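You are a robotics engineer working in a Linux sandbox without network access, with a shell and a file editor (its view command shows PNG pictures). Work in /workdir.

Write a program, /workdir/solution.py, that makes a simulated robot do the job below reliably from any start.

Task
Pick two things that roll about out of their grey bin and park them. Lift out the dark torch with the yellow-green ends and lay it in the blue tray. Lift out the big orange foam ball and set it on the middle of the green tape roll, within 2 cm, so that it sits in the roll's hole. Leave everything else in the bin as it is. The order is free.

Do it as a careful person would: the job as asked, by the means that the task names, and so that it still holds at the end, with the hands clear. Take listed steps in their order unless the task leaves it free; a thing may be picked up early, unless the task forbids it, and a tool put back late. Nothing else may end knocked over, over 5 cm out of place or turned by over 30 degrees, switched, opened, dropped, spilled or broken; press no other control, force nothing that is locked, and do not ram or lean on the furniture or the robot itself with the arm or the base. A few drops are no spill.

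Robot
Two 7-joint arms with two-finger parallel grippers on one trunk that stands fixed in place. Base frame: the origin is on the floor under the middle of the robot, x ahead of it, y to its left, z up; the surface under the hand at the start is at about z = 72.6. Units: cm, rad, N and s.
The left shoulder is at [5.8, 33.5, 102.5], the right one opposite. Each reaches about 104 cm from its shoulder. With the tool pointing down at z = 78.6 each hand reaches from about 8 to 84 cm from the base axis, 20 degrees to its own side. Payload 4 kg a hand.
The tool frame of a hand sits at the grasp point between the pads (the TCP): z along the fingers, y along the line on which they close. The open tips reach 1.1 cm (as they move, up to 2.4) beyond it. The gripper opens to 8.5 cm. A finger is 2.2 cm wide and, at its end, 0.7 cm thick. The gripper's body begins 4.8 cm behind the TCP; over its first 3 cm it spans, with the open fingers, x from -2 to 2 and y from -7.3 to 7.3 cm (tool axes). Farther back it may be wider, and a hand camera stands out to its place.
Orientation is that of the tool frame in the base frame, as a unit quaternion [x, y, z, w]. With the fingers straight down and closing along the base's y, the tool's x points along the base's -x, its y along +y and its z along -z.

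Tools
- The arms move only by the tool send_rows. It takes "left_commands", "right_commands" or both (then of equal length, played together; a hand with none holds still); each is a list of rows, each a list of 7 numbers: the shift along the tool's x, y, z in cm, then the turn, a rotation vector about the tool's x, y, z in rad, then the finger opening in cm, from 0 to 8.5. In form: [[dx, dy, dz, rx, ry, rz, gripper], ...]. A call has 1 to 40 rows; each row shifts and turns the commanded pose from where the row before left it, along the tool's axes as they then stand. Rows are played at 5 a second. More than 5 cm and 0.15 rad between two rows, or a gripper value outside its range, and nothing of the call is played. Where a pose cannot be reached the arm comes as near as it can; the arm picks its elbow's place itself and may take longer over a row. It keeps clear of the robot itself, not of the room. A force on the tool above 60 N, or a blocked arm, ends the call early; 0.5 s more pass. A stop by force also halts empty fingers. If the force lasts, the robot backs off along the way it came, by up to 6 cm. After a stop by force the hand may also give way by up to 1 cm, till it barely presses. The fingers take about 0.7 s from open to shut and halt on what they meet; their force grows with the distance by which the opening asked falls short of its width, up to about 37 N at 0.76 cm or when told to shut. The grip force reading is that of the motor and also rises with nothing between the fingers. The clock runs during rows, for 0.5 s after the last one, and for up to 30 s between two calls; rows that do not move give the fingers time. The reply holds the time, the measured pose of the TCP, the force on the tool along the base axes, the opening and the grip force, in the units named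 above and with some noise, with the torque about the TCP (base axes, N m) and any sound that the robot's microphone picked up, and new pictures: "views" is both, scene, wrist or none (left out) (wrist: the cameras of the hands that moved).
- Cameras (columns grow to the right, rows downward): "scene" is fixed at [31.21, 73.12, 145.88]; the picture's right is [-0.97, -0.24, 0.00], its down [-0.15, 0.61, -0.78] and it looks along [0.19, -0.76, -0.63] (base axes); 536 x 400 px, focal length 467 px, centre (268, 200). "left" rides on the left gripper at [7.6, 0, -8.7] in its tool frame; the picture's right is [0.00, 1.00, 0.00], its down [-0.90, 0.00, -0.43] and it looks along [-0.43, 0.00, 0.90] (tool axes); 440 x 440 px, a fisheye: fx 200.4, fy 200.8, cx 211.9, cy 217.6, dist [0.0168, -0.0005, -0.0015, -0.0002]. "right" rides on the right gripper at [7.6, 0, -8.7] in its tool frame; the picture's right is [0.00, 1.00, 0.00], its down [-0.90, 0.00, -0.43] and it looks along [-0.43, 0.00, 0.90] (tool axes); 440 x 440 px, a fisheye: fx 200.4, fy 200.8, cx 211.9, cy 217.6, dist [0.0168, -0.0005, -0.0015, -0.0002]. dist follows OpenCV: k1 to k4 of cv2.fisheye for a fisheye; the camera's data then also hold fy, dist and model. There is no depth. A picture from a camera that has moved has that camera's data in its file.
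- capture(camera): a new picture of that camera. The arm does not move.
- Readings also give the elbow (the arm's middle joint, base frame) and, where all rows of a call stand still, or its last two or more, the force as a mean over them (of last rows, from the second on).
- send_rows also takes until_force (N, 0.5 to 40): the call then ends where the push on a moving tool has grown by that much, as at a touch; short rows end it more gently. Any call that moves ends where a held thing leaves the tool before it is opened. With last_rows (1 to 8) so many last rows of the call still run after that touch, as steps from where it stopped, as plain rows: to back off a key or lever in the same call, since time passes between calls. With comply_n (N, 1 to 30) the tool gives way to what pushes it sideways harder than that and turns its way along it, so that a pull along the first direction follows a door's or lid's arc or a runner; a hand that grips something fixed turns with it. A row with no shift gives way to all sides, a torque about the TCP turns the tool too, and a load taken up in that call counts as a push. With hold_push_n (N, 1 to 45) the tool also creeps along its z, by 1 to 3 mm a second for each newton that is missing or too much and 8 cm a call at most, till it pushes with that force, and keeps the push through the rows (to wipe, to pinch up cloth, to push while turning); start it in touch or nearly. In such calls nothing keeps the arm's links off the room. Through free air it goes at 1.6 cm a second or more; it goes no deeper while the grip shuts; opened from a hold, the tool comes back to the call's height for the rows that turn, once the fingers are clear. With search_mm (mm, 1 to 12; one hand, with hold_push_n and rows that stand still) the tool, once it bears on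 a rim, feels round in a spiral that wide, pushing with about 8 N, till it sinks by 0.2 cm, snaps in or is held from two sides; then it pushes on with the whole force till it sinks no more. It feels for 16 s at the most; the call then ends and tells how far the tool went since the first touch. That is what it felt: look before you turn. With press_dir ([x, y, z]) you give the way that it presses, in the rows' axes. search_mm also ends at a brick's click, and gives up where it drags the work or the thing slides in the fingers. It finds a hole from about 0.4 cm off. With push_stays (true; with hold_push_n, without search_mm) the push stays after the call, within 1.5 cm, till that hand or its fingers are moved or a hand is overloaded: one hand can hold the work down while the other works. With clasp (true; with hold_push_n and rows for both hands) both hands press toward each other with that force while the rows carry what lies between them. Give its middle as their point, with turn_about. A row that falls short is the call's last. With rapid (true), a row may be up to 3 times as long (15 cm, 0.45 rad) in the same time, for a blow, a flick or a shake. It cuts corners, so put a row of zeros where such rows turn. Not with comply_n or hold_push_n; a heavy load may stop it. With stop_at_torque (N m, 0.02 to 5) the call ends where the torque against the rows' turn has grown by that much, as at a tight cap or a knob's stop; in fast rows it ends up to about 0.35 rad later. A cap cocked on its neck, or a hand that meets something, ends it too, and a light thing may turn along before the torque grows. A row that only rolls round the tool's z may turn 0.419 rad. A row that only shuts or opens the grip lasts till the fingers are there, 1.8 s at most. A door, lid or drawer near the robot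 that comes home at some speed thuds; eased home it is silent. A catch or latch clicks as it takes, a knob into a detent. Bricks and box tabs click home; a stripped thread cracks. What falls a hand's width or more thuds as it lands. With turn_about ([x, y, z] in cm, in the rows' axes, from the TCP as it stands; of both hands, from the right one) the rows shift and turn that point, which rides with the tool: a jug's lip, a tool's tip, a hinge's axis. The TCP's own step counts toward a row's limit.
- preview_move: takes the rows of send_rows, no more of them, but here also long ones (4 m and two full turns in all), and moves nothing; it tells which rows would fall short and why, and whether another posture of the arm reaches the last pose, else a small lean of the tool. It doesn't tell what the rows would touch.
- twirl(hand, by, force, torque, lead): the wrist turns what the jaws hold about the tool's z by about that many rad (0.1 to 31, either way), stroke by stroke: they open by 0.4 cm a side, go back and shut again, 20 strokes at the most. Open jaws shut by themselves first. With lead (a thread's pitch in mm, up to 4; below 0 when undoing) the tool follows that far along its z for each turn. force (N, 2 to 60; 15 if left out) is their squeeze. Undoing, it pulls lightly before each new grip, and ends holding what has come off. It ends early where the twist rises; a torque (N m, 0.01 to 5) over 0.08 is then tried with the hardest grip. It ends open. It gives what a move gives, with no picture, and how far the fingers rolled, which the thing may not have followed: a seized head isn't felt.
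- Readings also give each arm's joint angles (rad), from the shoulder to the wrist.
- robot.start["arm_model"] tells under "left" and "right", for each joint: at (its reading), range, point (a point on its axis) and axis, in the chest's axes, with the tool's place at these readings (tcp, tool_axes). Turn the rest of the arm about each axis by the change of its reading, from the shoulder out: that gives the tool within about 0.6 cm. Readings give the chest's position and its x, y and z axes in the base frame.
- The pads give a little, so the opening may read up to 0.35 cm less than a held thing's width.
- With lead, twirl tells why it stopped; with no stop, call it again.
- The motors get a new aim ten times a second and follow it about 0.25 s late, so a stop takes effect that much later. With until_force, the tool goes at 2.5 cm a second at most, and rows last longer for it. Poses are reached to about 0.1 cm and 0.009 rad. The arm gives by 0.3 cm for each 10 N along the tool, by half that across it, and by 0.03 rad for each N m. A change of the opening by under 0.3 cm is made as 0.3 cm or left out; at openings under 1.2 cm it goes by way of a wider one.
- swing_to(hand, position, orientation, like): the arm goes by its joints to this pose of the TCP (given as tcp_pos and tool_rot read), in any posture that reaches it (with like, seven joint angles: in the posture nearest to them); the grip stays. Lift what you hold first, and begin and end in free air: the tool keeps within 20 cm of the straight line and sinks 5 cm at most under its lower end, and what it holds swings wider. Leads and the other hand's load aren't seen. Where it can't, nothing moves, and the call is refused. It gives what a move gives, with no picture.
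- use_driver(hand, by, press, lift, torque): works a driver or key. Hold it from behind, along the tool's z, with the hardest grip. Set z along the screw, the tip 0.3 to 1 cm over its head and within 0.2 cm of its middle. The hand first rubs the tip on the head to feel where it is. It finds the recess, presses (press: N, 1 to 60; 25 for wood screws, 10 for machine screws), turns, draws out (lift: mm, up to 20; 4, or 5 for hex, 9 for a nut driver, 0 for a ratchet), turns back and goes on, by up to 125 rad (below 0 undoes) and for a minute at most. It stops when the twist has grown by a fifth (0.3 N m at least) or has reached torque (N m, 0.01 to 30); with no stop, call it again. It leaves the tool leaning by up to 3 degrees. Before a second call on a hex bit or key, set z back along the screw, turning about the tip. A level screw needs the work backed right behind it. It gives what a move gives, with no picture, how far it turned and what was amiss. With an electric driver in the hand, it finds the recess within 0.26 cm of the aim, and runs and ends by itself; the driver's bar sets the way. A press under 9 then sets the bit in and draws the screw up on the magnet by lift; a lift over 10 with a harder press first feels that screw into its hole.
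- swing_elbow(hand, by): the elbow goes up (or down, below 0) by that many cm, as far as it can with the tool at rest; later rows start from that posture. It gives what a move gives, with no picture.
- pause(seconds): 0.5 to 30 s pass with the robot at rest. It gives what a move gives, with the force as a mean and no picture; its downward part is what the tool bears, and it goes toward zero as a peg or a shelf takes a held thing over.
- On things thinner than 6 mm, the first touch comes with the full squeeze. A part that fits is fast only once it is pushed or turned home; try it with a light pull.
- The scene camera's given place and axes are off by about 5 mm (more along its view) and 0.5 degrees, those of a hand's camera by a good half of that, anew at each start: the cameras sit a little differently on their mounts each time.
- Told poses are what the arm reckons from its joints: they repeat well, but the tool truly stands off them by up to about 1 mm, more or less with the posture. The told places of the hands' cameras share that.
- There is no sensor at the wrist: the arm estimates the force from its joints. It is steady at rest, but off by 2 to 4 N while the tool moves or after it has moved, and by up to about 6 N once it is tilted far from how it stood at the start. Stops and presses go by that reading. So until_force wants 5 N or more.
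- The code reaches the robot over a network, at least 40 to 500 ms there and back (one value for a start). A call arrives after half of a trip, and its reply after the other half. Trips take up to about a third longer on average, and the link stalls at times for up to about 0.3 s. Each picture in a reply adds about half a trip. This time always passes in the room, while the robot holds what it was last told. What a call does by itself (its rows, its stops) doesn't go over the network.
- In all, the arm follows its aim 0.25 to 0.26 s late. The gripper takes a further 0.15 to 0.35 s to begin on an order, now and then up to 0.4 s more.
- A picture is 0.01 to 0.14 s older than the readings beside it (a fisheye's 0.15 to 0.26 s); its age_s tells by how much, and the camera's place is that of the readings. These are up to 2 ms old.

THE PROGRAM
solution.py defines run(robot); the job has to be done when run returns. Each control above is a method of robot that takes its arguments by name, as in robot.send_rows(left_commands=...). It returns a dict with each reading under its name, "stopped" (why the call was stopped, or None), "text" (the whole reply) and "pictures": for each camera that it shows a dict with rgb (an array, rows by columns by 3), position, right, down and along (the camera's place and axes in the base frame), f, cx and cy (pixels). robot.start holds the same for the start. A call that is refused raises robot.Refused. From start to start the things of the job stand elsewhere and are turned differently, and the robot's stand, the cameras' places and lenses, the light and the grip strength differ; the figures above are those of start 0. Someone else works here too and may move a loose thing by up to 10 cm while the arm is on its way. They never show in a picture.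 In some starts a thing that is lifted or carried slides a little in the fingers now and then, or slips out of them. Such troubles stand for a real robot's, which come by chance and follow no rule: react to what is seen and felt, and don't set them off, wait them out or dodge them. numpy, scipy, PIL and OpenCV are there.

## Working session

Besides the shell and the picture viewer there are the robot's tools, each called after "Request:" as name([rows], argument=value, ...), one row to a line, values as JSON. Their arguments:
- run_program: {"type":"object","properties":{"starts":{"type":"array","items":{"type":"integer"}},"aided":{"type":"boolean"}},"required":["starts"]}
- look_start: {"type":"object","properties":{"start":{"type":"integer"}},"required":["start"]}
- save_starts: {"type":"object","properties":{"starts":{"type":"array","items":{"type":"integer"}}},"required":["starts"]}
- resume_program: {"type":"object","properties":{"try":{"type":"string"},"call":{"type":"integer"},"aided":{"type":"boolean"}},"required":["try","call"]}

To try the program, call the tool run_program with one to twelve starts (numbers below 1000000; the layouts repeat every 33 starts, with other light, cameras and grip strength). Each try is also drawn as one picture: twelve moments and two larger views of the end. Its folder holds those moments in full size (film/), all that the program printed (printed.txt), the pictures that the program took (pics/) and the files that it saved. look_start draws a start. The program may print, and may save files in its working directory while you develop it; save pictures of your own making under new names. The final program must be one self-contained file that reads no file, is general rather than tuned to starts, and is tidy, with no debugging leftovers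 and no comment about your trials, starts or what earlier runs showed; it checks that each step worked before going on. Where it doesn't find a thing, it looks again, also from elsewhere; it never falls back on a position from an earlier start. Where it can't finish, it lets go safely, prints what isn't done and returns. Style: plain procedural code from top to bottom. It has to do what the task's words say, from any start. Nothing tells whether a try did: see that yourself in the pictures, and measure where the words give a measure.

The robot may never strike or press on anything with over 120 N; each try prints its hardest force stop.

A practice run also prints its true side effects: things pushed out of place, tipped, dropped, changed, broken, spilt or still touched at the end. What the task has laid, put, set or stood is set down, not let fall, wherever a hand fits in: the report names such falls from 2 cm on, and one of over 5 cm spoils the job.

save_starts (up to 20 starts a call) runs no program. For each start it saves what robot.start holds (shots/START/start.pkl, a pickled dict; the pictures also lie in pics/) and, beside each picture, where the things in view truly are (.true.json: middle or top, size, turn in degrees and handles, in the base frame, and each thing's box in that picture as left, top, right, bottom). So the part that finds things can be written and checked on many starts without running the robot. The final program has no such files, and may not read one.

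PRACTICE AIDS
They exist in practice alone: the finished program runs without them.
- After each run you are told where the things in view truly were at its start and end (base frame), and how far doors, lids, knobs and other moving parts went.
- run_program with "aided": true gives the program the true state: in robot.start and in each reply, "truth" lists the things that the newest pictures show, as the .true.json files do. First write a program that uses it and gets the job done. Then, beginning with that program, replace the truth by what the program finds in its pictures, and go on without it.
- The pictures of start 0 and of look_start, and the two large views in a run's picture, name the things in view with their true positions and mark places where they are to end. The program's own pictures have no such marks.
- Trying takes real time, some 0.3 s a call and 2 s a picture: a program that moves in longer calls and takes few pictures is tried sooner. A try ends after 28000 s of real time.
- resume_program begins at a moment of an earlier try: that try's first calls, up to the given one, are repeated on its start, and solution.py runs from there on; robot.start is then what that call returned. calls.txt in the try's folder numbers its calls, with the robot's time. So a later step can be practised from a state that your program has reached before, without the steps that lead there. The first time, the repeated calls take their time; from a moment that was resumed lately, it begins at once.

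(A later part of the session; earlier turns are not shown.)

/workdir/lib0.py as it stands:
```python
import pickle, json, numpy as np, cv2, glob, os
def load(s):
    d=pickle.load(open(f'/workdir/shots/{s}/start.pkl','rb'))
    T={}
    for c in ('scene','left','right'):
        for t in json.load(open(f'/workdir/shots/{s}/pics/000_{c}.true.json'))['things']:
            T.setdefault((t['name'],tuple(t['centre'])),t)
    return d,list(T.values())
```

View /tmp/m0.png

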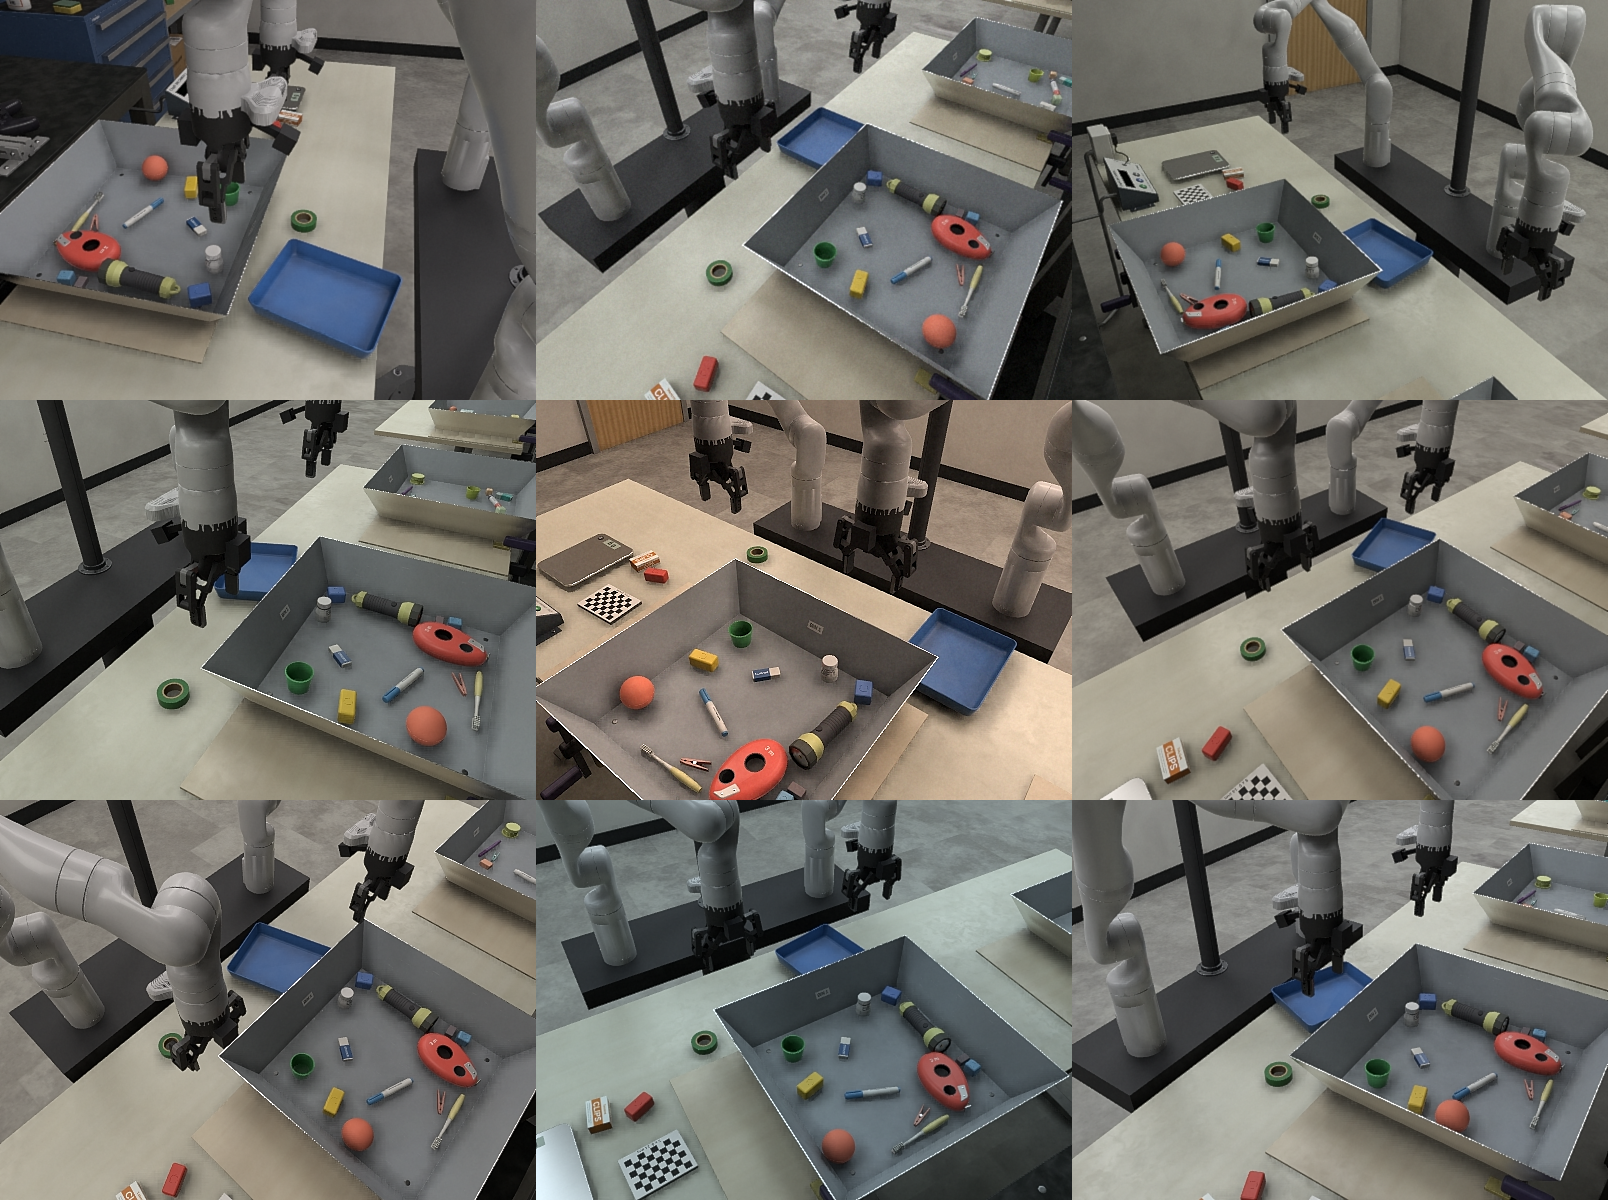

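View /tmp/m9.png

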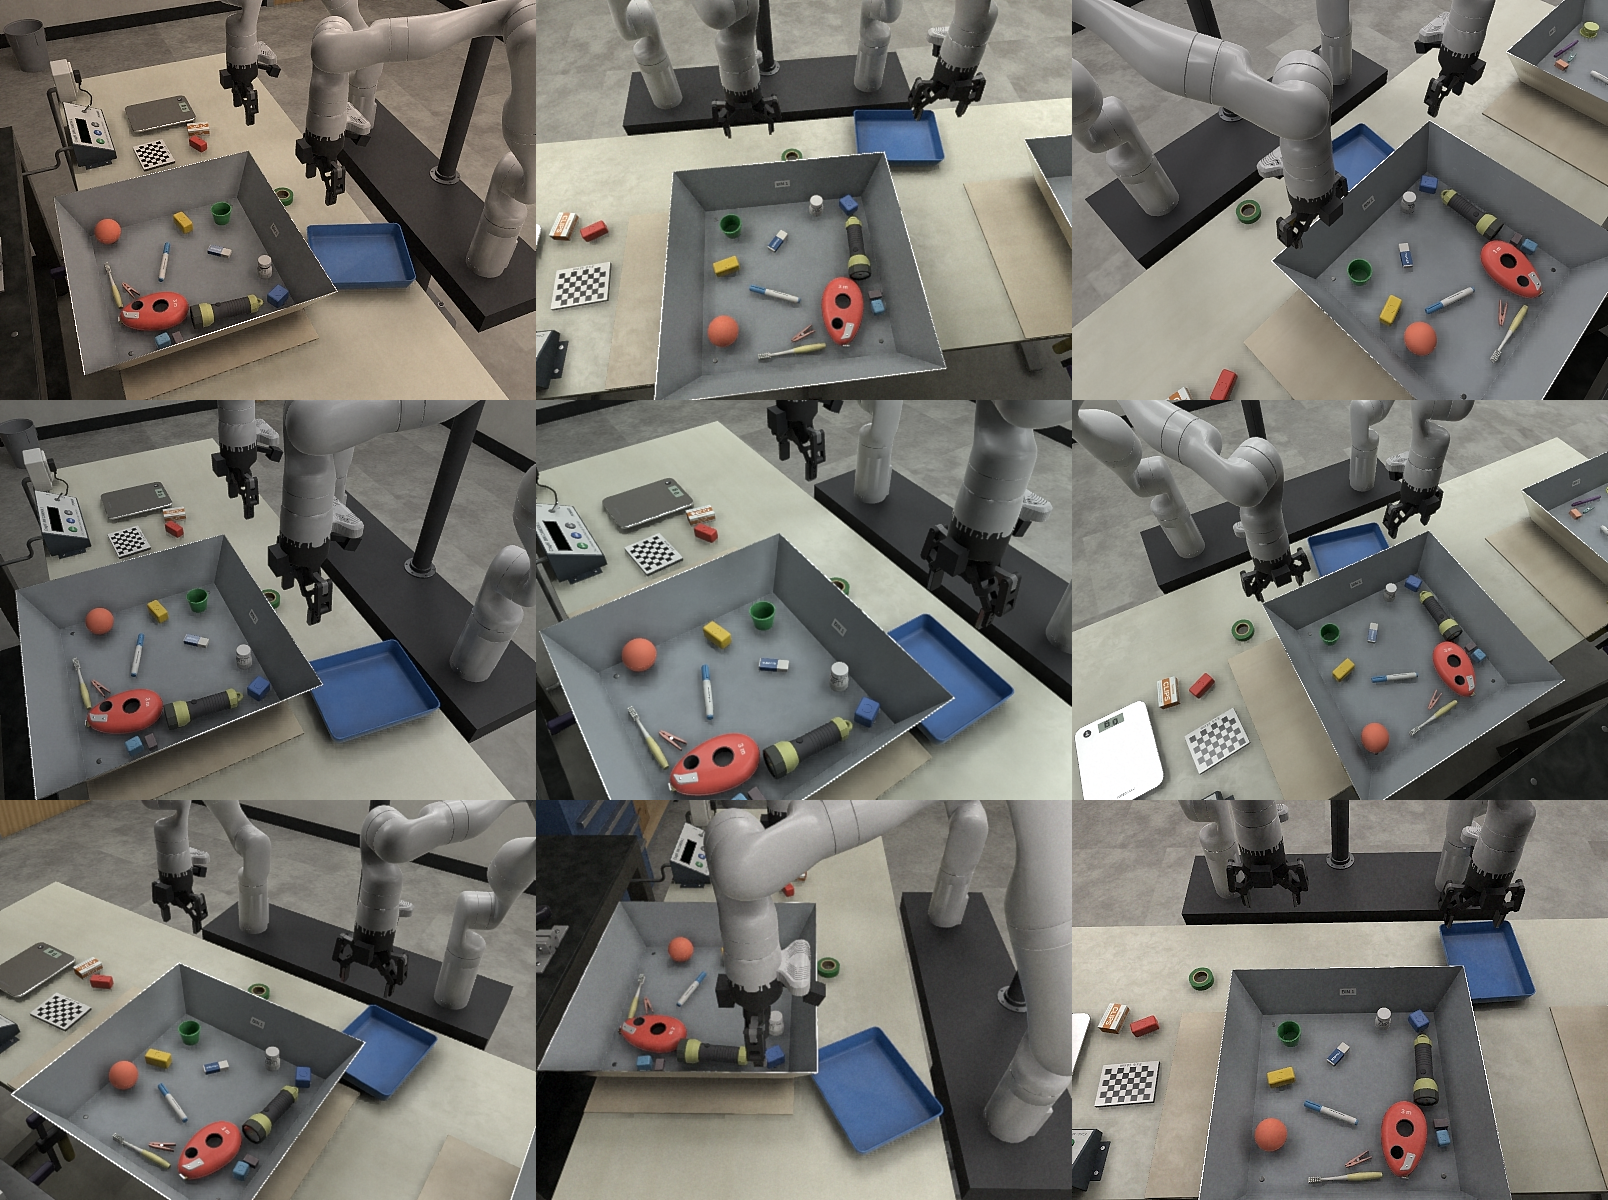

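```bash
cd /workdir; python3 -c "
from lib0 import *
D=[load(s)[0] for s in range(23)]
for c in ('left','right'):
  ims=[d['pictures'][c]['rgb'] for d in D]
  for k in (0,12):
    L=ims[k:k+12]; L+= [L[0]*0]*(12-len(L))
    cv2.imwrite(f'/tmp/{c}{k}.png',np.vstack([np.hstack(L[i:i+4]) for i in (0,4,8)])[...,::-1])
for s,d in enumerate(D):
    p=d['pictures']['left'];q=d['pictures']['right']
    print(s,p['rgb'].shape,p['f'],p['fy'],p['cx'],p['cy'],p['dist'],p['model'],q['f'],q['cx'],q['cy'],d['pictures']['scene']['f'],d['pictures']['scene'].get('dist'), d['left_tool_rot'],d['left_joint angles'],d['right_joint angles'])
"
python3 -c "
import cv2
for s in (4,13,3):
    im=cv2.imread(f'shots/{s}/pics/000_scene.png'); cv2.imwrite(f'/tmp/big{s}.png',cv2.resize(im,None,fx=3,fy=3,interpolation=cv2.INTER_CUBIC))
"
```

```text
0 (440, 440, 3) 200.4 200.8 211.9 217.6 [ 0.0168 -0.0005 -0.0015 -0.0002] fisheye 200.4 211.9 217.6 466.9 None [0.0, 1.0, 0.001, 0.001] [-0.459, 0.457, -1.012, 1.429, 0.387, 1.466, 2.594] [-0.195, 0.569, -0.806, 1.501, 0.422, 1.251, 2.475]
1 (440, 440, 3) 200.4 200.8 211.9 217.6 [ 0.0168 -0.0005 -0.0015 -0.0002] fisheye 200.4 211.9 217.6 388.8 None [-0.001, 1.0, 0.0, 0.0] [-0.466, 0.576, -1.203, 1.396, 0.534, 1.524, 2.438] [-0.337, 0.513, -0.988, 1.363, 0.424, 1.484, 2.515]
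2 (440, 440, 3) 200.4 200.8 211.9 217.6 [ 0.0168 -0.0005 -0.0015 -0.0002] fisheye 200.4 211.9 217.6 549.5 None [0.0, 1.0, 0.0, 0.0] [-0.775, 0.429, 0.04, 1.47, -0.017, 1.243, -2.325] [-0.449, 0.543, -1.059, 1.529, 0.48, 1.353, 2.487]
3 (440, 440, 3) 200.4 200.8 211.9 217.6 [ 0.0168 -0.0005 -0.0015 -0.0002] fisheye 200.4 211.9 217.6 426.5 None [0.0, 1.0, 0.0, 0.0] [-0.061, 0.36, -0.405, 1.459, 0.143, 1.353, 2.789] [-0.389, 0.609, -0.944, 1.478, 0.501, 1.311, 2.543]
4 (440, 440, 3) 200.4 200.8 211.9 217.6 [ 0.0168 -0.0005 -0.0015 -0.0002] fisheye 200.4 211.9 217.6 467.8 None [0.0, 1.0, 0.0, 0.0] [-0.007, 0.522, -0.611, 1.314, 0.295, 1.395, 2.548] [-0.463, 0.536, -1.08, 1.503, 0.475, 1.388, 2.496]
5 (440, 440, 3) 200.4 200.8 211.9 217.6 [ 0.0168 -0.0005 -0.0015 -0.0002] fisheye 200.4 211.9 217.6 376.1 None [0.001, 1.0, 0.0, 0.0] [-0.354, 0.604, -1.068, 1.468, 0.531, 1.384, 2.407] [-0.237, 0.565, -0.888, 1.449, 0.442, 1.333, 2.463]
6 (440, 440, 3) 200.4 200.8 211.9 217.6 [ 0.0168 -0.0005 -0.0015 -0.0002] fisheye 200.4 211.9 217.6 401.8 None [0.0, 1.0, 0.0, 0.0] [-0.112, 0.478, -0.658, 1.382, 0.29, 1.377, 2.594] [-0.408, 0.489, -0.909, 1.59, 0.4, 1.262, 2.574]
7 (440, 440, 3) 200.4 200.8 211.9 217.6 [ 0.0168 -0.0005 -0.0015 -0.0002] fisheye 200.4 211.9 217.6 534.1 None [0.0, 1.0, 0.0, 0.0] [-0.267, 0.586, -0.967, 1.428, 0.483, 1.379, 2.429] [-0.127, 0.581, -0.799, 1.405, 0.417, 1.328, 2.454]
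8 (440, 440, 3) 200.4 200.8 211.9 217.6 [ 0.0168 -0.0005 -0.0015 -0.0002] fisheye 200.4 211.9 217.6 549.5 None [-0.001, 1.0, -0.001, 0.0] [-0.052, 0.494, -0.595, 1.401, 0.276, 1.33, 2.587] [-0.377, 0.565, -1.044, 1.466, 0.489, 1.389, 2.456]
9 (440, 440, 3) 200.4 200.8 211.9 217.6 [ 0.0168 -0.0005 -0.0015 -0.0002] fisheye 200.4 211.9 217.6 549.5 None [0.001, 1.0, 0.0, 0.0] [-0.293, 0.436, -0.81, 1.408, 0.314, 1.429, 2.63] [-0.014, 0.571, -0.698, 1.292, 0.358, 1.401, 2.478]
10 (440, 440, 3) 200.4 200.8 211.9 217.6 [ 0.0168 -0.0005 -0.0015 -0.0002] fisheye 200.4 211.9 217.6 404.7 None [0.0, 1.0, 0.001, 0.0] [0.654, 0.492, 1.143, 1.518, -0.449, 1.421, -2.63] [0.398, 0.492, -0.332, 1.447, 0.164, 1.23, 2.393]
11 (440, 440, 3) 200.4 200.8 211.9 217.6 [ 0.0168 -0.0005 -0.0015 -0.0002] fisheye 200.4 211.9 217.6 401.9 None [0.0, 1.0, 0.0, 0.0] [-0.454, 0.702, -1.257, 1.529, 0.672, 1.401, 2.293] [-0.216, 0.576, -0.848, 1.494, 0.443, 1.271, 2.459]
12 (440, 440, 3) 200.4 200.8 211.9 217.6 [ 0.0168 -0.0005 -0.0015 -0.0002] fisheye 200.4 211.9 217.6 450.4 None [-0.001, 1.0, 0.0, 0.0] [-0.244, 0.358, -0.627, 1.442, 0.209, 1.407, 2.756] [0.204, 0.414, -0.518, 1.405, 0.204, 1.377, 2.416]
13 (440, 440, 3) 200.4 200.8 211.9 217.6 [ 0.0168 -0.0005 -0.0015 -0.0002] fisheye 200.4 211.9 217.6 507.8 None [0.0, 1.0, 0.0, 0.002] [-0.763, 0.506, -1.309, 1.574, 0.492, 1.44, 2.56] [0.003, 0.356, -0.668, 1.477, 0.222, 1.382, 2.459]
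14 (440, 440, 3) 200.4 200.8 211.9 217.6 [ 0.0168 -0.0005 -0.0015 -0.0002] fisheye 200.4 211.9 217.6 347.9 None [-0.001, 1.0, 0.0, 0.0] [-0.103, 0.548, -0.735, 1.384, 0.367, 1.349, 2.501] [-0.138, 0.579, -0.787, 1.44, 0.415, 1.293, 2.461]
15 (440, 440, 3) 200.4 200.8 211.9 217.6 [ 0.0168 -0.0005 -0.0015 -0.0002] fisheye 200.4 211.9 217.6 549.5 None [0.0, 1.0, -0.001, 0.001] [-0.485, 0.579, -1.206, 1.436, 0.539, 1.489, 2.435] [-0.454, 0.517, -1.03, 1.529, 0.447, 1.351, 2.524]
16 (440, 440, 3) 200.4 200.8 211.9 217.6 [ 0.0168 -0.0005 -0.0015 -0.0002] fisheye 200.4 211.9 217.6 457.1 None [0.0, 1.0, 0.0, 0.001] [0.497, 0.478, 0.812, 1.461, -0.349, 1.351, -2.808] [-0.187, 0.565, -0.836, 1.438, 0.422, 1.321, 2.47]
17 (440, 440, 3) 200.4 200.8 211.9 217.6 [ 0.0168 -0.0005 -0.0015 -0.0002] fisheye 200.4 211.9 217.6 443.2 None [0.0, 1.0, 0.0, 0.0] [-0.471, 0.476, -1.025, 1.485, 0.408, 1.408, 2.574] [-0.035, 0.36, -0.723, 1.463, 0.237, 1.408, 2.449]
18 (440, 440, 3) 200.4 200.8 211.9 217.6 [ 0.0168 -0.0005 -0.0015 -0.0002] fisheye 200.4 211.9 217.6 463.9 None [0.0, 1.0, 0.0, 0.0] [-0.51, 0.675, -1.285, 1.538, 0.653, 1.421, 2.327] [-0.106, 0.541, -0.73, 1.386, 0.356, 1.351, 2.513]
19 (440, 440, 3) 200.4 200.8 211.9 217.6 [ 0.0168 -0.0005 -0.0015 -0.0002] fisheye 200.4 211.9 217.6 447.2 None [0.001, 1.0, -0.001, 0.0] [-0.419, 0.414, -0.866, 1.522, 0.318, 1.351, 2.669] [0.031, 0.37, -0.67, 1.426, 0.229, 1.422, 2.438]
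20 (440, 440, 3) 200.4 200.8 211.9 217.6 [ 0.0168 -0.0005 -0.0015 -0.0002] fisheye 200.4 211.9 217.6 376.0 None [0.0, 1.0, 0.0, 0.0] [0.052, 0.281, -0.503, 1.52, 0.136, 1.375, 2.578] [-0.457, 0.639, -1.07, 1.431, 0.56, 1.396, 2.519]
21 (440, 440, 3) 200.4 200.8 211.9 217.6 [ 0.0168 -0.0005 -0.0015 -0.0002] fisheye 200.4 211.9 217.6 503.9 None [0.0, 1.0, 0.0, 0.001] [0.504, 0.431, 0.937, 1.567, -0.356, 1.323, -2.663] [0.663, 0.304, -0.112, 1.511, 0.035, 1.328, 2.363]
22 (440, 440, 3) 200.4 200.8 211.9 217.6 [ 0.0168 -0.0005 -0.0015 -0.0002] fisheye 200.4 211.9 217.6 549.5 None [0.001, 1.0, 0.0, 0.0] [0.096, 0.328, -0.527, 1.461, 0.164, 1.398, 2.515] [-0.187, 0.524, -0.838, 1.337, 0.384, 1.445, 2.512]
```

View /tmp/left0.png

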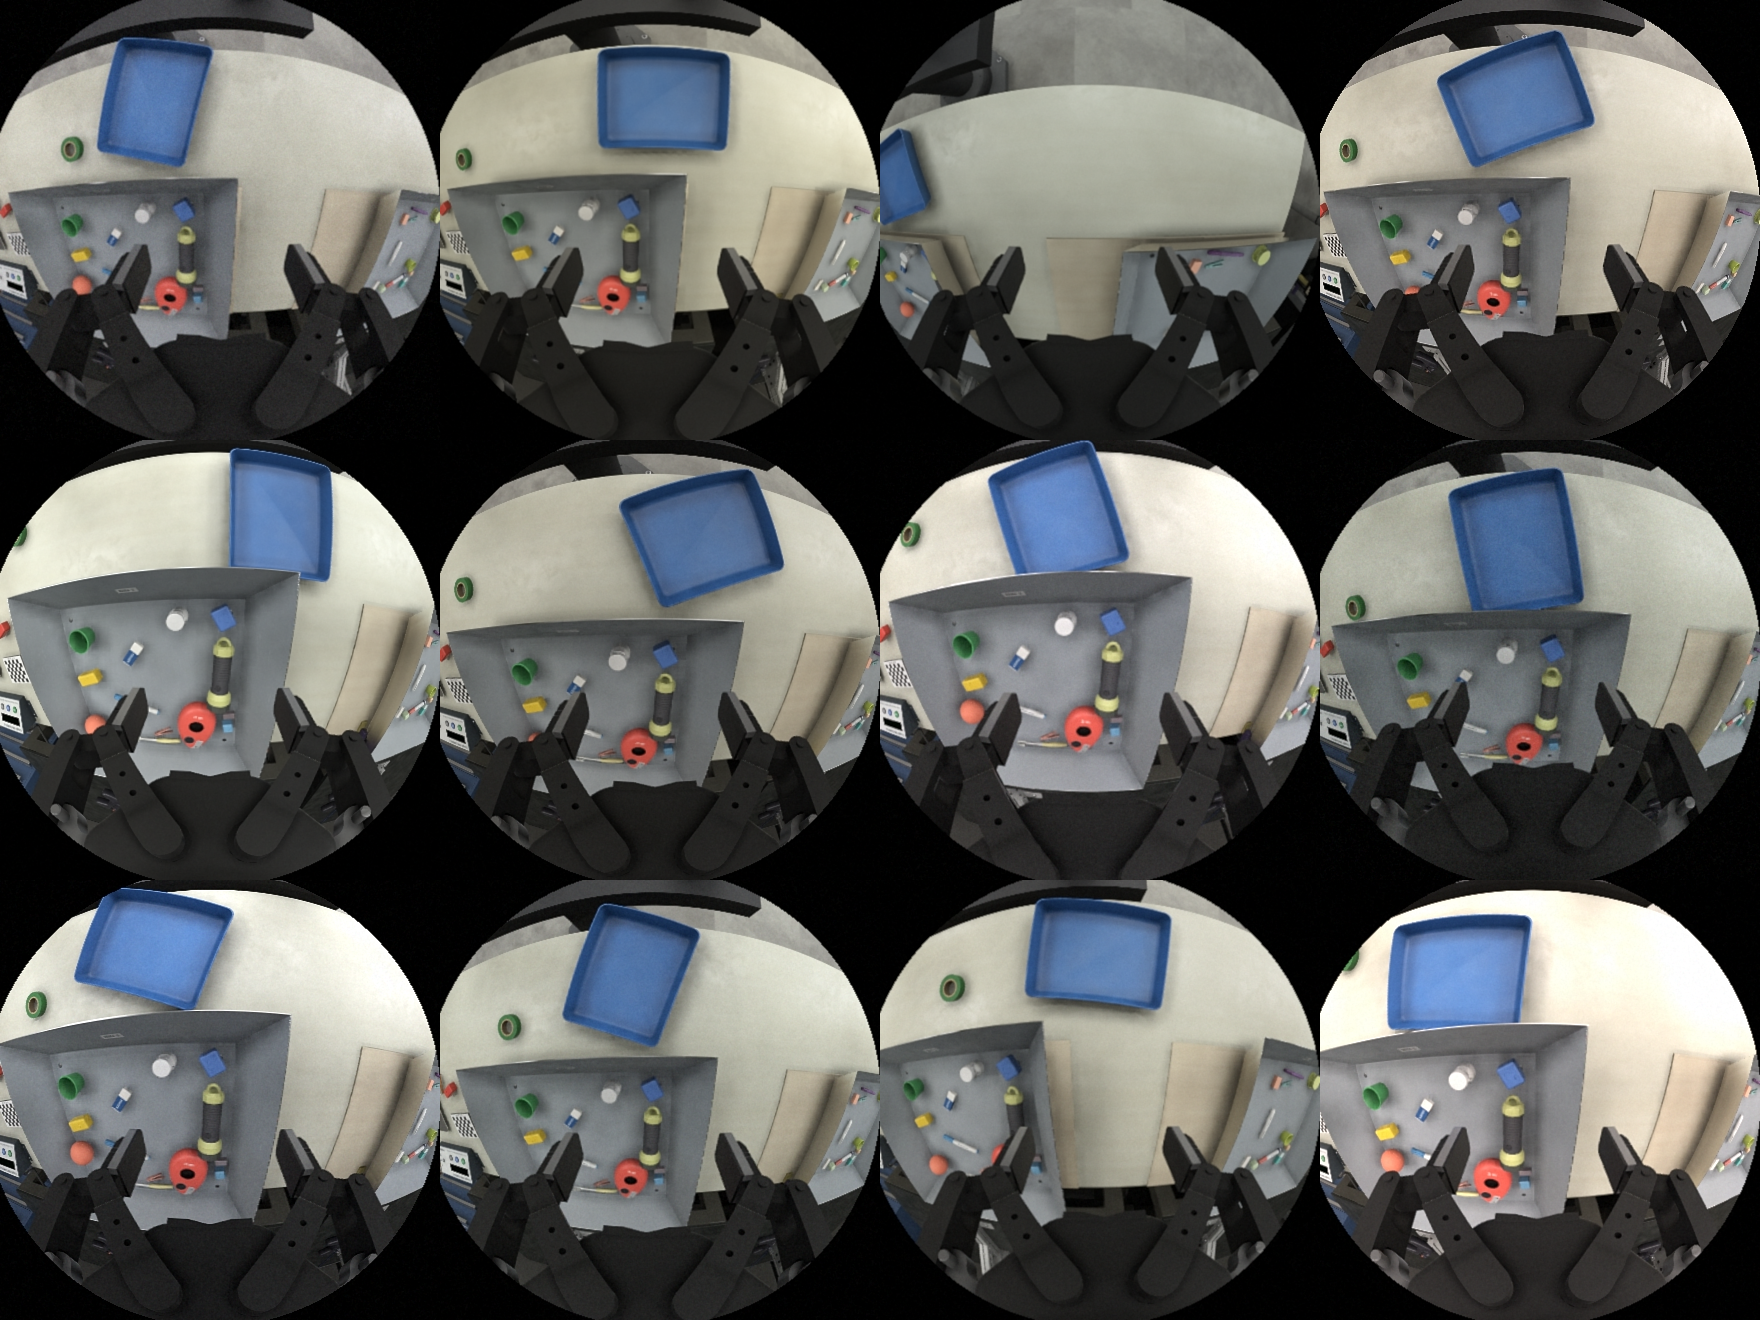

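View /tmp/right0.png

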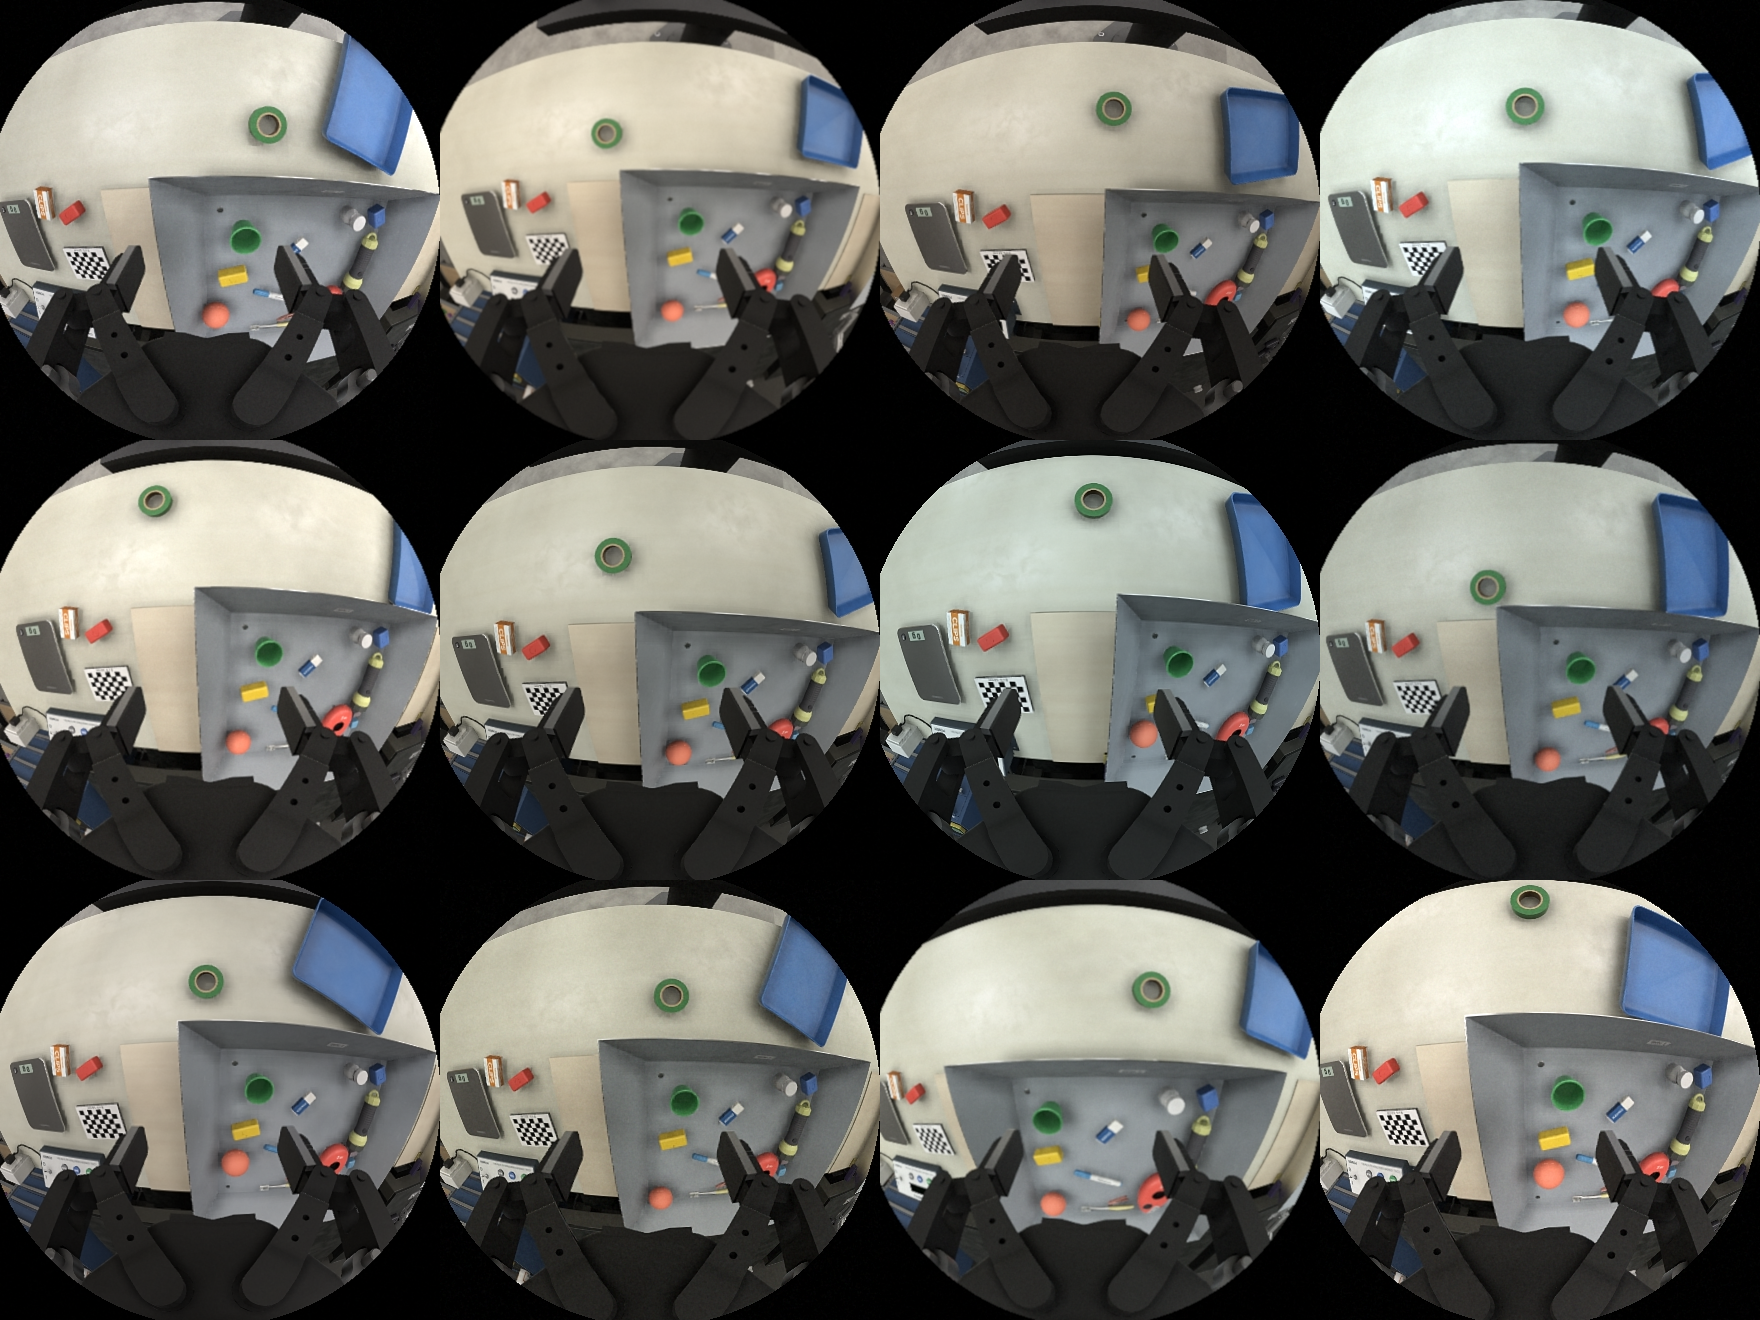

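View /tmp/big4.png

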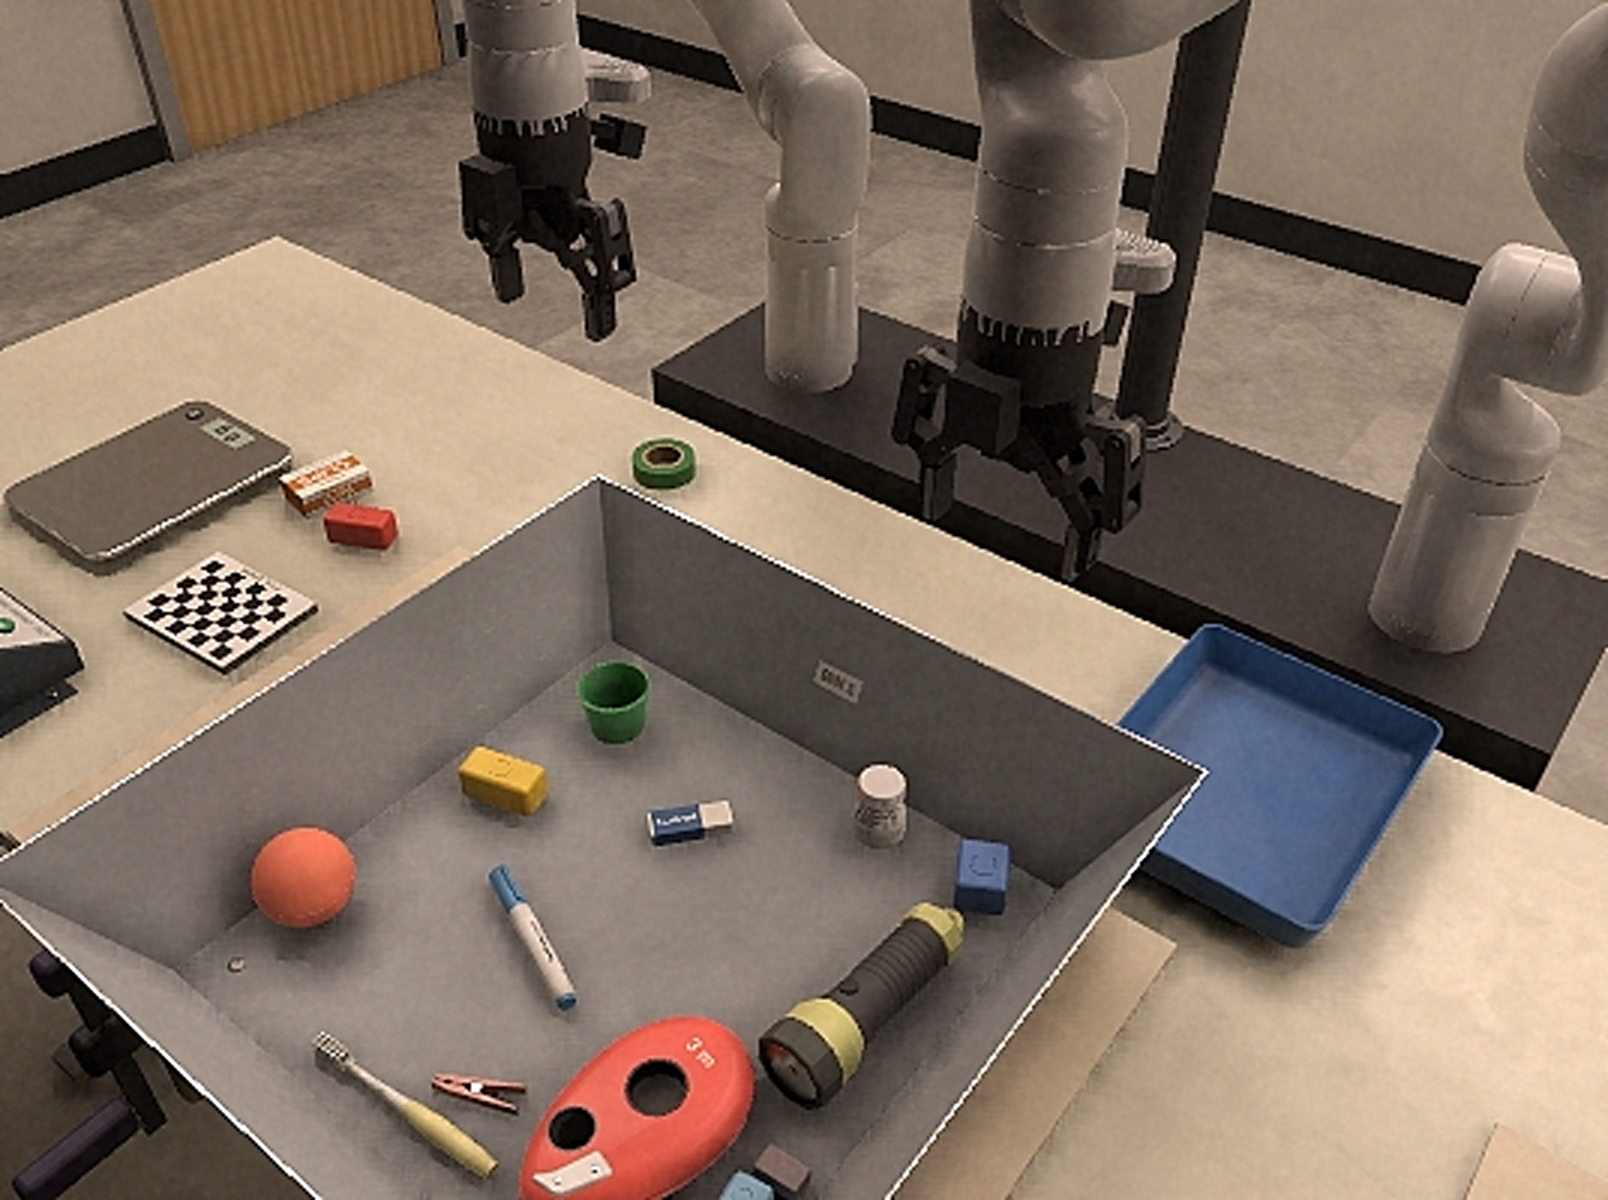

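```bash
cd /workdir; python3 -c "
from lib0 import *
for s in (4,13,18):
    d,T=load(s)
    print(s)
    for t in T: print('   ',{k:v for k,v in t.items() if k!='box'})
for s in range(23):
    d,T=load(s)
    N={t['name']:t for t in T}
    o=np.array(N['torch']['centre'])
    print(s,o[:2],'ball rel',(np.array(N['big foam ball']['centre'])-o).round(1)[:2], 'cup',(np.array(N['stacking cup']['centre'])-o).round(1)[:2],'tape',N['insulating tape']['centre'][:2],'tray',N['sorting tray']['centre'][:2],N['sorting tray']['yaw'])
"
```

```text
4
    {'name': 'torch', 'centre': [65.7, 18.0, 75.3], 'size': [17.0, 5.2, 5.5], 'yaw': -4.0, 'tilt': 18, 'foot_top_z': [71.5, 79.1]}
    {'name': 'sorting tray', 'centre': [32.5, 29.0, 74.0], 'size': [20.0, 25.0, 4.0], 'yaw': 90.0, 'tilt': 0, 'foot_top_z': [72.0, 76.0]}
    {'name': 'big foam ball', 'centre': [82.8, -17.2, 76.3], 'size': [6.6, 6.6, 6.6], 'yaw': 31.0, 'tilt': 0, 'foot_top_z': [73.0, 79.6]}
    {'name': 'insulating tape', 'centre': [27.6, -34.5, 72.9], 'size': [6.2, 6.2, 1.9], 'yaw': 180.0, 'tilt': 0, 'foot_top_z': [72.0, 73.9]}
    {'name': 'pill bottle lid', 'centre': [53.3, 9.5, 77.7], 'size': [3.2, 3.2, 1.2], 'yaw': 110.0, 'tilt': 0, 'foot_top_z': [77.1, 78.3]}
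    {'name': 'toy block', 'centre': [53.4, 18.2, 74.5], 'size': [3.6, 4.4, 3.0], 'yaw': -62.0, 'tilt': 0, 'foot_top_z': [73.0, 76.0]}
    {'name': 'pill bottle', 'centre': [53.3, 9.5, 75.5], 'size': [3.7, 3.7, 5.0], 'yaw': 110.0, 'tilt': 0, 'foot_top_z': [73.0, 78.0]}
    {'name': 'torch button', 'centre': [67.8, 17.2, 77.3], 'handles': [[67.8, 17.2, 77.5]], 'moves': 'slides', 'axis': [0.06, 0.31, -0.95], 'now': -0.0, 'shut_open': [0.0, 0.2]}
    {'name': 'stacking cup', 'centre': [57.0, -13.0, 75.1], 'size': [5.4, 5.1, 4.2], 'yaw': -90.0, 'tilt': 0, 'foot_top_z': [73.0, 77.2]}
    {'name': 'long toy block', 'centre': [67.5, -14.5, 74.5], 'size': [6.0, 3.0, 3.0], 'yaw': -75.0, 'tilt': 0, 'foot_top_z': [73.0, 76.0]}
    {'name': 'sleeved eraser', 'centre': [61.5, -1.5, 73.6], 'size': [6.0, 2.3, 1.2], 'yaw': -40.0, 'tilt': 0, 'foot_top_z': [73.0, 74.2]}
    {'name': 'long toy block', 'centre': [53.0, -49.0, 73.5], 'size': [6.0, 3.0, 3.0], 'yaw': -65.0, 'tilt': 0, 'foot_top_z': [72.0, 75.0]}
    {'name': 'small eraser', 'centre': [78.4, 20.3, 73.7], 'size': [3.0, 1.8, 1.4], 'yaw': -86.0, 'tilt': 0, 'foot_top_z': [73.0, 74.4]}
    {'name': 'tape measure', 'centre': [81.6, 11.9, 74.9], 'size': [15.3, 9.3, 3.7], 'yaw': -10.0, 'tilt': 0, 'foot_top_z': [73.0, 76.7]}
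    {'name': 'small pale toy block', 'centre': [81.7, 20.1, 74.3], 'size': [2.6, 3.0, 2.6], 'yaw': -82.0, 'tilt': 0, 'foot_top_z': [73.0, 75.6]}
    {'name': 'marker cap', 'centre': [73.9, -7.2, 73.9], 'size': [1.5, 1.8, 3.9], 'yaw': 158.0, 'tilt': 90, 'foot_top_z': [72.8, 75.0]}
13
    {'name': 'torch', 'centre': [65.7, 23.0, 75.3], 'size': [17.0, 5.2, 5.5], 'yaw': -4.0, 'tilt': 18, 'foot_top_z': [71.5, 79.1]}
    {'name': 'sorting tray', 'centre': [37.2, 23.7, 74.0], 'size': [20.0, 25.0, 4.0], 'yaw': -1.0, 'tilt': 0, 'foot_top_z': [72.0, 76.0]}
    {'name': 'big foam ball', 'centre': [83.4, -12.1, 76.3], 'size': [6.6, 6.6, 6.6], 'yaw': 67.0, 'tilt': 0, 'foot_top_z': [73.0, 79.6]}
    {'name': 'insulating tape', 'centre': [37.0, -7.8, 72.9], 'size': [6.2, 6.2, 1.9], 'yaw': -27.0, 'tilt': 0, 'foot_top_z': [72.0, 73.9]}
    {'name': 'pill bottle lid', 'centre': [53.3, 14.5, 77.7], 'size': [3.2, 3.2, 1.2], 'yaw': 110.0, 'tilt': 0, 'foot_top_z': [77.1, 78.3]}
    {'name': 'toy block', 'centre': [53.4, 23.2, 74.5], 'size': [3.6, 4.4, 3.0], 'yaw': -62.0, 'tilt': 0, 'foot_top_z': [73.0, 76.0]}
    {'name': 'stacking cup', 'centre': [57.0, -8.0, 75.1], 'size': [5.4, 5.1, 4.2], 'yaw': -90.0, 'tilt': 0, 'foot_top_z': [73.0, 77.2]}
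    {'name': 'pill bottle', 'centre': [53.3, 14.5, 75.5], 'size': [3.7, 3.7, 5.0], 'yaw': 110.0, 'tilt': 0, 'foot_top_z': [73.0, 78.0]}
    {'name': 'torch button', 'centre': [67.8, 22.2, 77.3], 'handles': [[67.8, 22.2, 77.5]], 'moves': 'slides', 'axis': [0.06, 0.31, -0.95], 'now': -0.0, 'shut_open': [0.0, 0.2]}
    {'name': 'long toy block', 'centre': [67.5, -9.5, 74.5], 'size': [6.0, 3.0, 3.0], 'yaw': -75.0, 'tilt': 0, 'foot_top_z': [73.0, 76.0]}
    {'name': 'sleeved eraser', 'centre': [61.5, 3.5, 73.6], 'size': [6.0, 2.3, 1.2], 'yaw': -40.0, 'tilt': 0, 'foot_top_z': [73.0, 74.2]}
    {'name': 'marker cap', 'centre': [73.9, -2.2, 73.9], 'size': [1.5, 1.8, 3.9], 'yaw': 158.0, 'tilt': 90, 'foot_top_z': [72.8, 75.0]}
    {'name': 'long toy block', 'centre': [53.0, -44.0, 73.5], 'size': [6.0, 3.0, 3.0], 'yaw': -65.0, 'tilt': 0, 'foot_top_z': [72.0, 75.0]}
18
    {'name': 'torch', 'centre': [70.7, 23.0, 75.3], 'size': [17.0, 5.2, 5.5], 'yaw': -4.0, 'tilt': 18, 'foot_top_z': [71.5, 79.1]}
    {'name': 'sorting tray', 'centre': [38.5, 36.0, 74.0], 'size': [20.0, 25.0, 4.0], 'yaw': -157.0, 'tilt': 0, 'foot_top_z': [72.0, 76.0]}
    {'name': 'big foam ball', 'centre': [87.8, -9.8, 76.3], 'size': [6.6, 6.6, 6.6], 'yaw': -150.0, 'tilt': 0, 'foot_top_z': [73.0, 79.6]}
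    {'name': 'insulating tape', 'centre': [33.4, -27.1, 72.9], 'size': [6.2, 6.2, 1.9], 'yaw': 94.0, 'tilt': 0, 'foot_top_z': [72.0, 73.9]}
    {'name': 'pill bottle lid', 'centre': [58.3, 14.5, 77.7], 'size': [3.2, 3.2, 1.2], 'yaw': 110.0, 'tilt': 0, 'foot_top_z': [77.1, 78.3]}
    {'name': 'toy block', 'centre': [58.4, 23.2, 74.5], 'size': [3.6, 4.4, 3.0], 'yaw': -62.0, 'tilt': 0, 'foot_top_z': [73.0, 76.0]}
    {'name': 'pill bottle', 'centre': [58.3, 14.5, 75.5], 'size': [3.7, 3.7, 5.0], 'yaw': 110.0, 'tilt': 0, 'foot_top_z': [73.0, 78.0]}
    {'name': 'stacking cup', 'centre': [62.0, -8.0, 75.1], 'size': [5.4, 5.1, 4.2], 'yaw': -90.0, 'tilt': 0, 'foot_top_z': [73.0, 77.2]}
    {'name': 'long toy block', 'centre': [72.5, -9.5, 74.5], 'size': [6.0, 3.0, 3.0], 'yaw': -75.0, 'tilt': 0, 'foot_top_z': [73.0, 76.0]}
    {'name': 'sleeved eraser', 'centre': [66.5, 3.5, 73.6], 'size': [6.0, 2.3, 1.2], 'yaw': -40.0, 'tilt': 0, 'foot_top_z': [73.0, 74.2]}
    {'name': 'long toy block', 'centre': [58.0, -44.0, 73.5], 'size': [6.0, 3.0, 3.0], 'yaw': -65.0, 'tilt': 0, 'foot_top_z': [72.0, 75.0]}
    {'name': 'marker cap', 'centre': [78.9, -2.2, 73.9], 'size': [1.5, 1.8, 3.9], 'yaw': 158.0, 'tilt': 90, 'foot_top_z': [72.8, 75.0]}
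    {'name': 'small eraser', 'centre': [83.4, 25.3, 73.7], 'size': [3.0, 1.8, 1.4], 'yaw': -86.0, 'tilt': 0, 'foot_top_z': [73.0, 74.4]}
    {'name': 'clip box', 'centre': [55.5, -52.2, 73.3], 'size': [7.0, 4.5, 2.6], 'yaw': -10.0, 'tilt': 0, 'foot_top_z': [72.0, 74.6]}
0 [70.7 18. ] ball rel [ 13.2 -36.1] cup [ -8.7 -31. ] tape [42.6, -9.7] tray [34.3, 12.3] -105.0
1 [70.7 18. ] ball rel [ 21.1 -33.4] cup [ -8.7 -31. ] tape [43.4, -30.5] tray [35.7, 25.4] 179.0
2 [70.7 23. ] ball rel [ 18.5 -32.9] cup [ -8.7 -31. ] tape [37.2, -19.4] tray [37.5, 15.7] 11.0
3 [70.7 18. ] ball rel [ 15.6 -31.7] cup [ -8.7 -31. ] tape [41.1, -26.0] tray [35.4, 19.6] 20.0
4 [65.7 18. ] ball rel [ 17.1 -35.2] cup [ -8.7 -31. ] tape [27.6, -34.5] tray [32.5, 29.0] 90.0
5 [70.7 23. ] ball rel [ 15.2 -35.4] cup [ -8.7 -31. ] tape [41.2, -25.9] tray [35.5, 30.2] -158.0
6 [65.7 23. ] ball rel [  9.9 -35.3] cup [ -8.7 -31. ] tape [28.8, -24.2] tray [32.7, 13.0] 106.0
7 [70.7 23. ] ball rel [ 18.4 -35.8] cup [ -8.7 -31. ] tape [47.5, -24.6] tray [38.5, 16.5] 100.0
8 [65.7 18. ] ball rel [ 10.2 -34.4] cup [ -8.7 -31. ] tape [37.4, -22.9] tray [30.6, 6.9] -21.0
9 [70.7 23. ] ball rel [ 21.3 -34.8] cup [ -8.7 -31. ] tape [42.6, -10.7] tray [34.3, 18.8] 70.0
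10 [65.7 18. ] ball rel [ 17.9 -33.1] cup [ -8.7 -31. ] tape [34.4, 4.8] tray [31.1, 36.8] -7.0
11 [65.7 18. ] ball rel [ 10.2 -33.3] cup [ -8.7 -31. ] tape [24.4, -19.2] tray [34.9, 8.5] 173.0
12 [65.7 18. ] ball rel [ 16.  -33.5] cup [ -8.7 -31. ] tape [38.8, -7.8] tray [31.5, 28.3] 83.0
13 [65.7 23. ] ball rel [ 17.7 -35.1] cup [ -8.7 -31. ] tape [37.0, -7.8] tray [37.2, 23.7] -1.0
14 [65.7 23. ] ball rel [ 20.5 -34.4] cup [ -8.7 -31. ] tape [42.5, -28.8] tray [34.1, 12.1] -12.0
15 [65.7 13. ] ball rel [ 11.3 -34.5] cup [ -8.7 -31. ] tape [31.9, -13.7] tray [35.4, 24.5] 83.0
16 [65.7 18. ] ball rel [ 14.6 -33.5] cup [ -8.7 -31. ] tape [40.5, -12.4] tray [32.8, 25.5] 27.0
17 [65.7 18. ] ball rel [ 15.1 -33.7] cup [ -8.7 -31. ] tape [38.6, -37.4] tray [35.3, 37.5] -87.0
18 [70.7 23. ] ball rel [ 17.1 -32.8] cup [ -8.7 -31. ] tape [33.4, -27.1] tray [38.5, 36.0] -157.0
19 [70.7 23. ] ball rel [ 16.  -32.2] cup [ -8.7 -31. ] tape [45.6, -6.3] tray [35.9, 17.4] -152.0
20 [65.7 18. ] ball rel [ 19.4 -32.4] cup [ -8.7 -31. ] tape [33.8, -31.0] tray [31.7, 2.4] -21.0
21 [65.7 23. ] ball rel [ 10.5 -33.2] cup [ -8.7 -31. ] tape [22.7, 0.9] tray [33.5, 38.1] -67.0
22 [70.7 18. ] ball rel [ 18.3 -32.8] cup [ -8.7 -31. ] tape [46.5, -32.3] tray [36.4, 26.8] 135.0
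```

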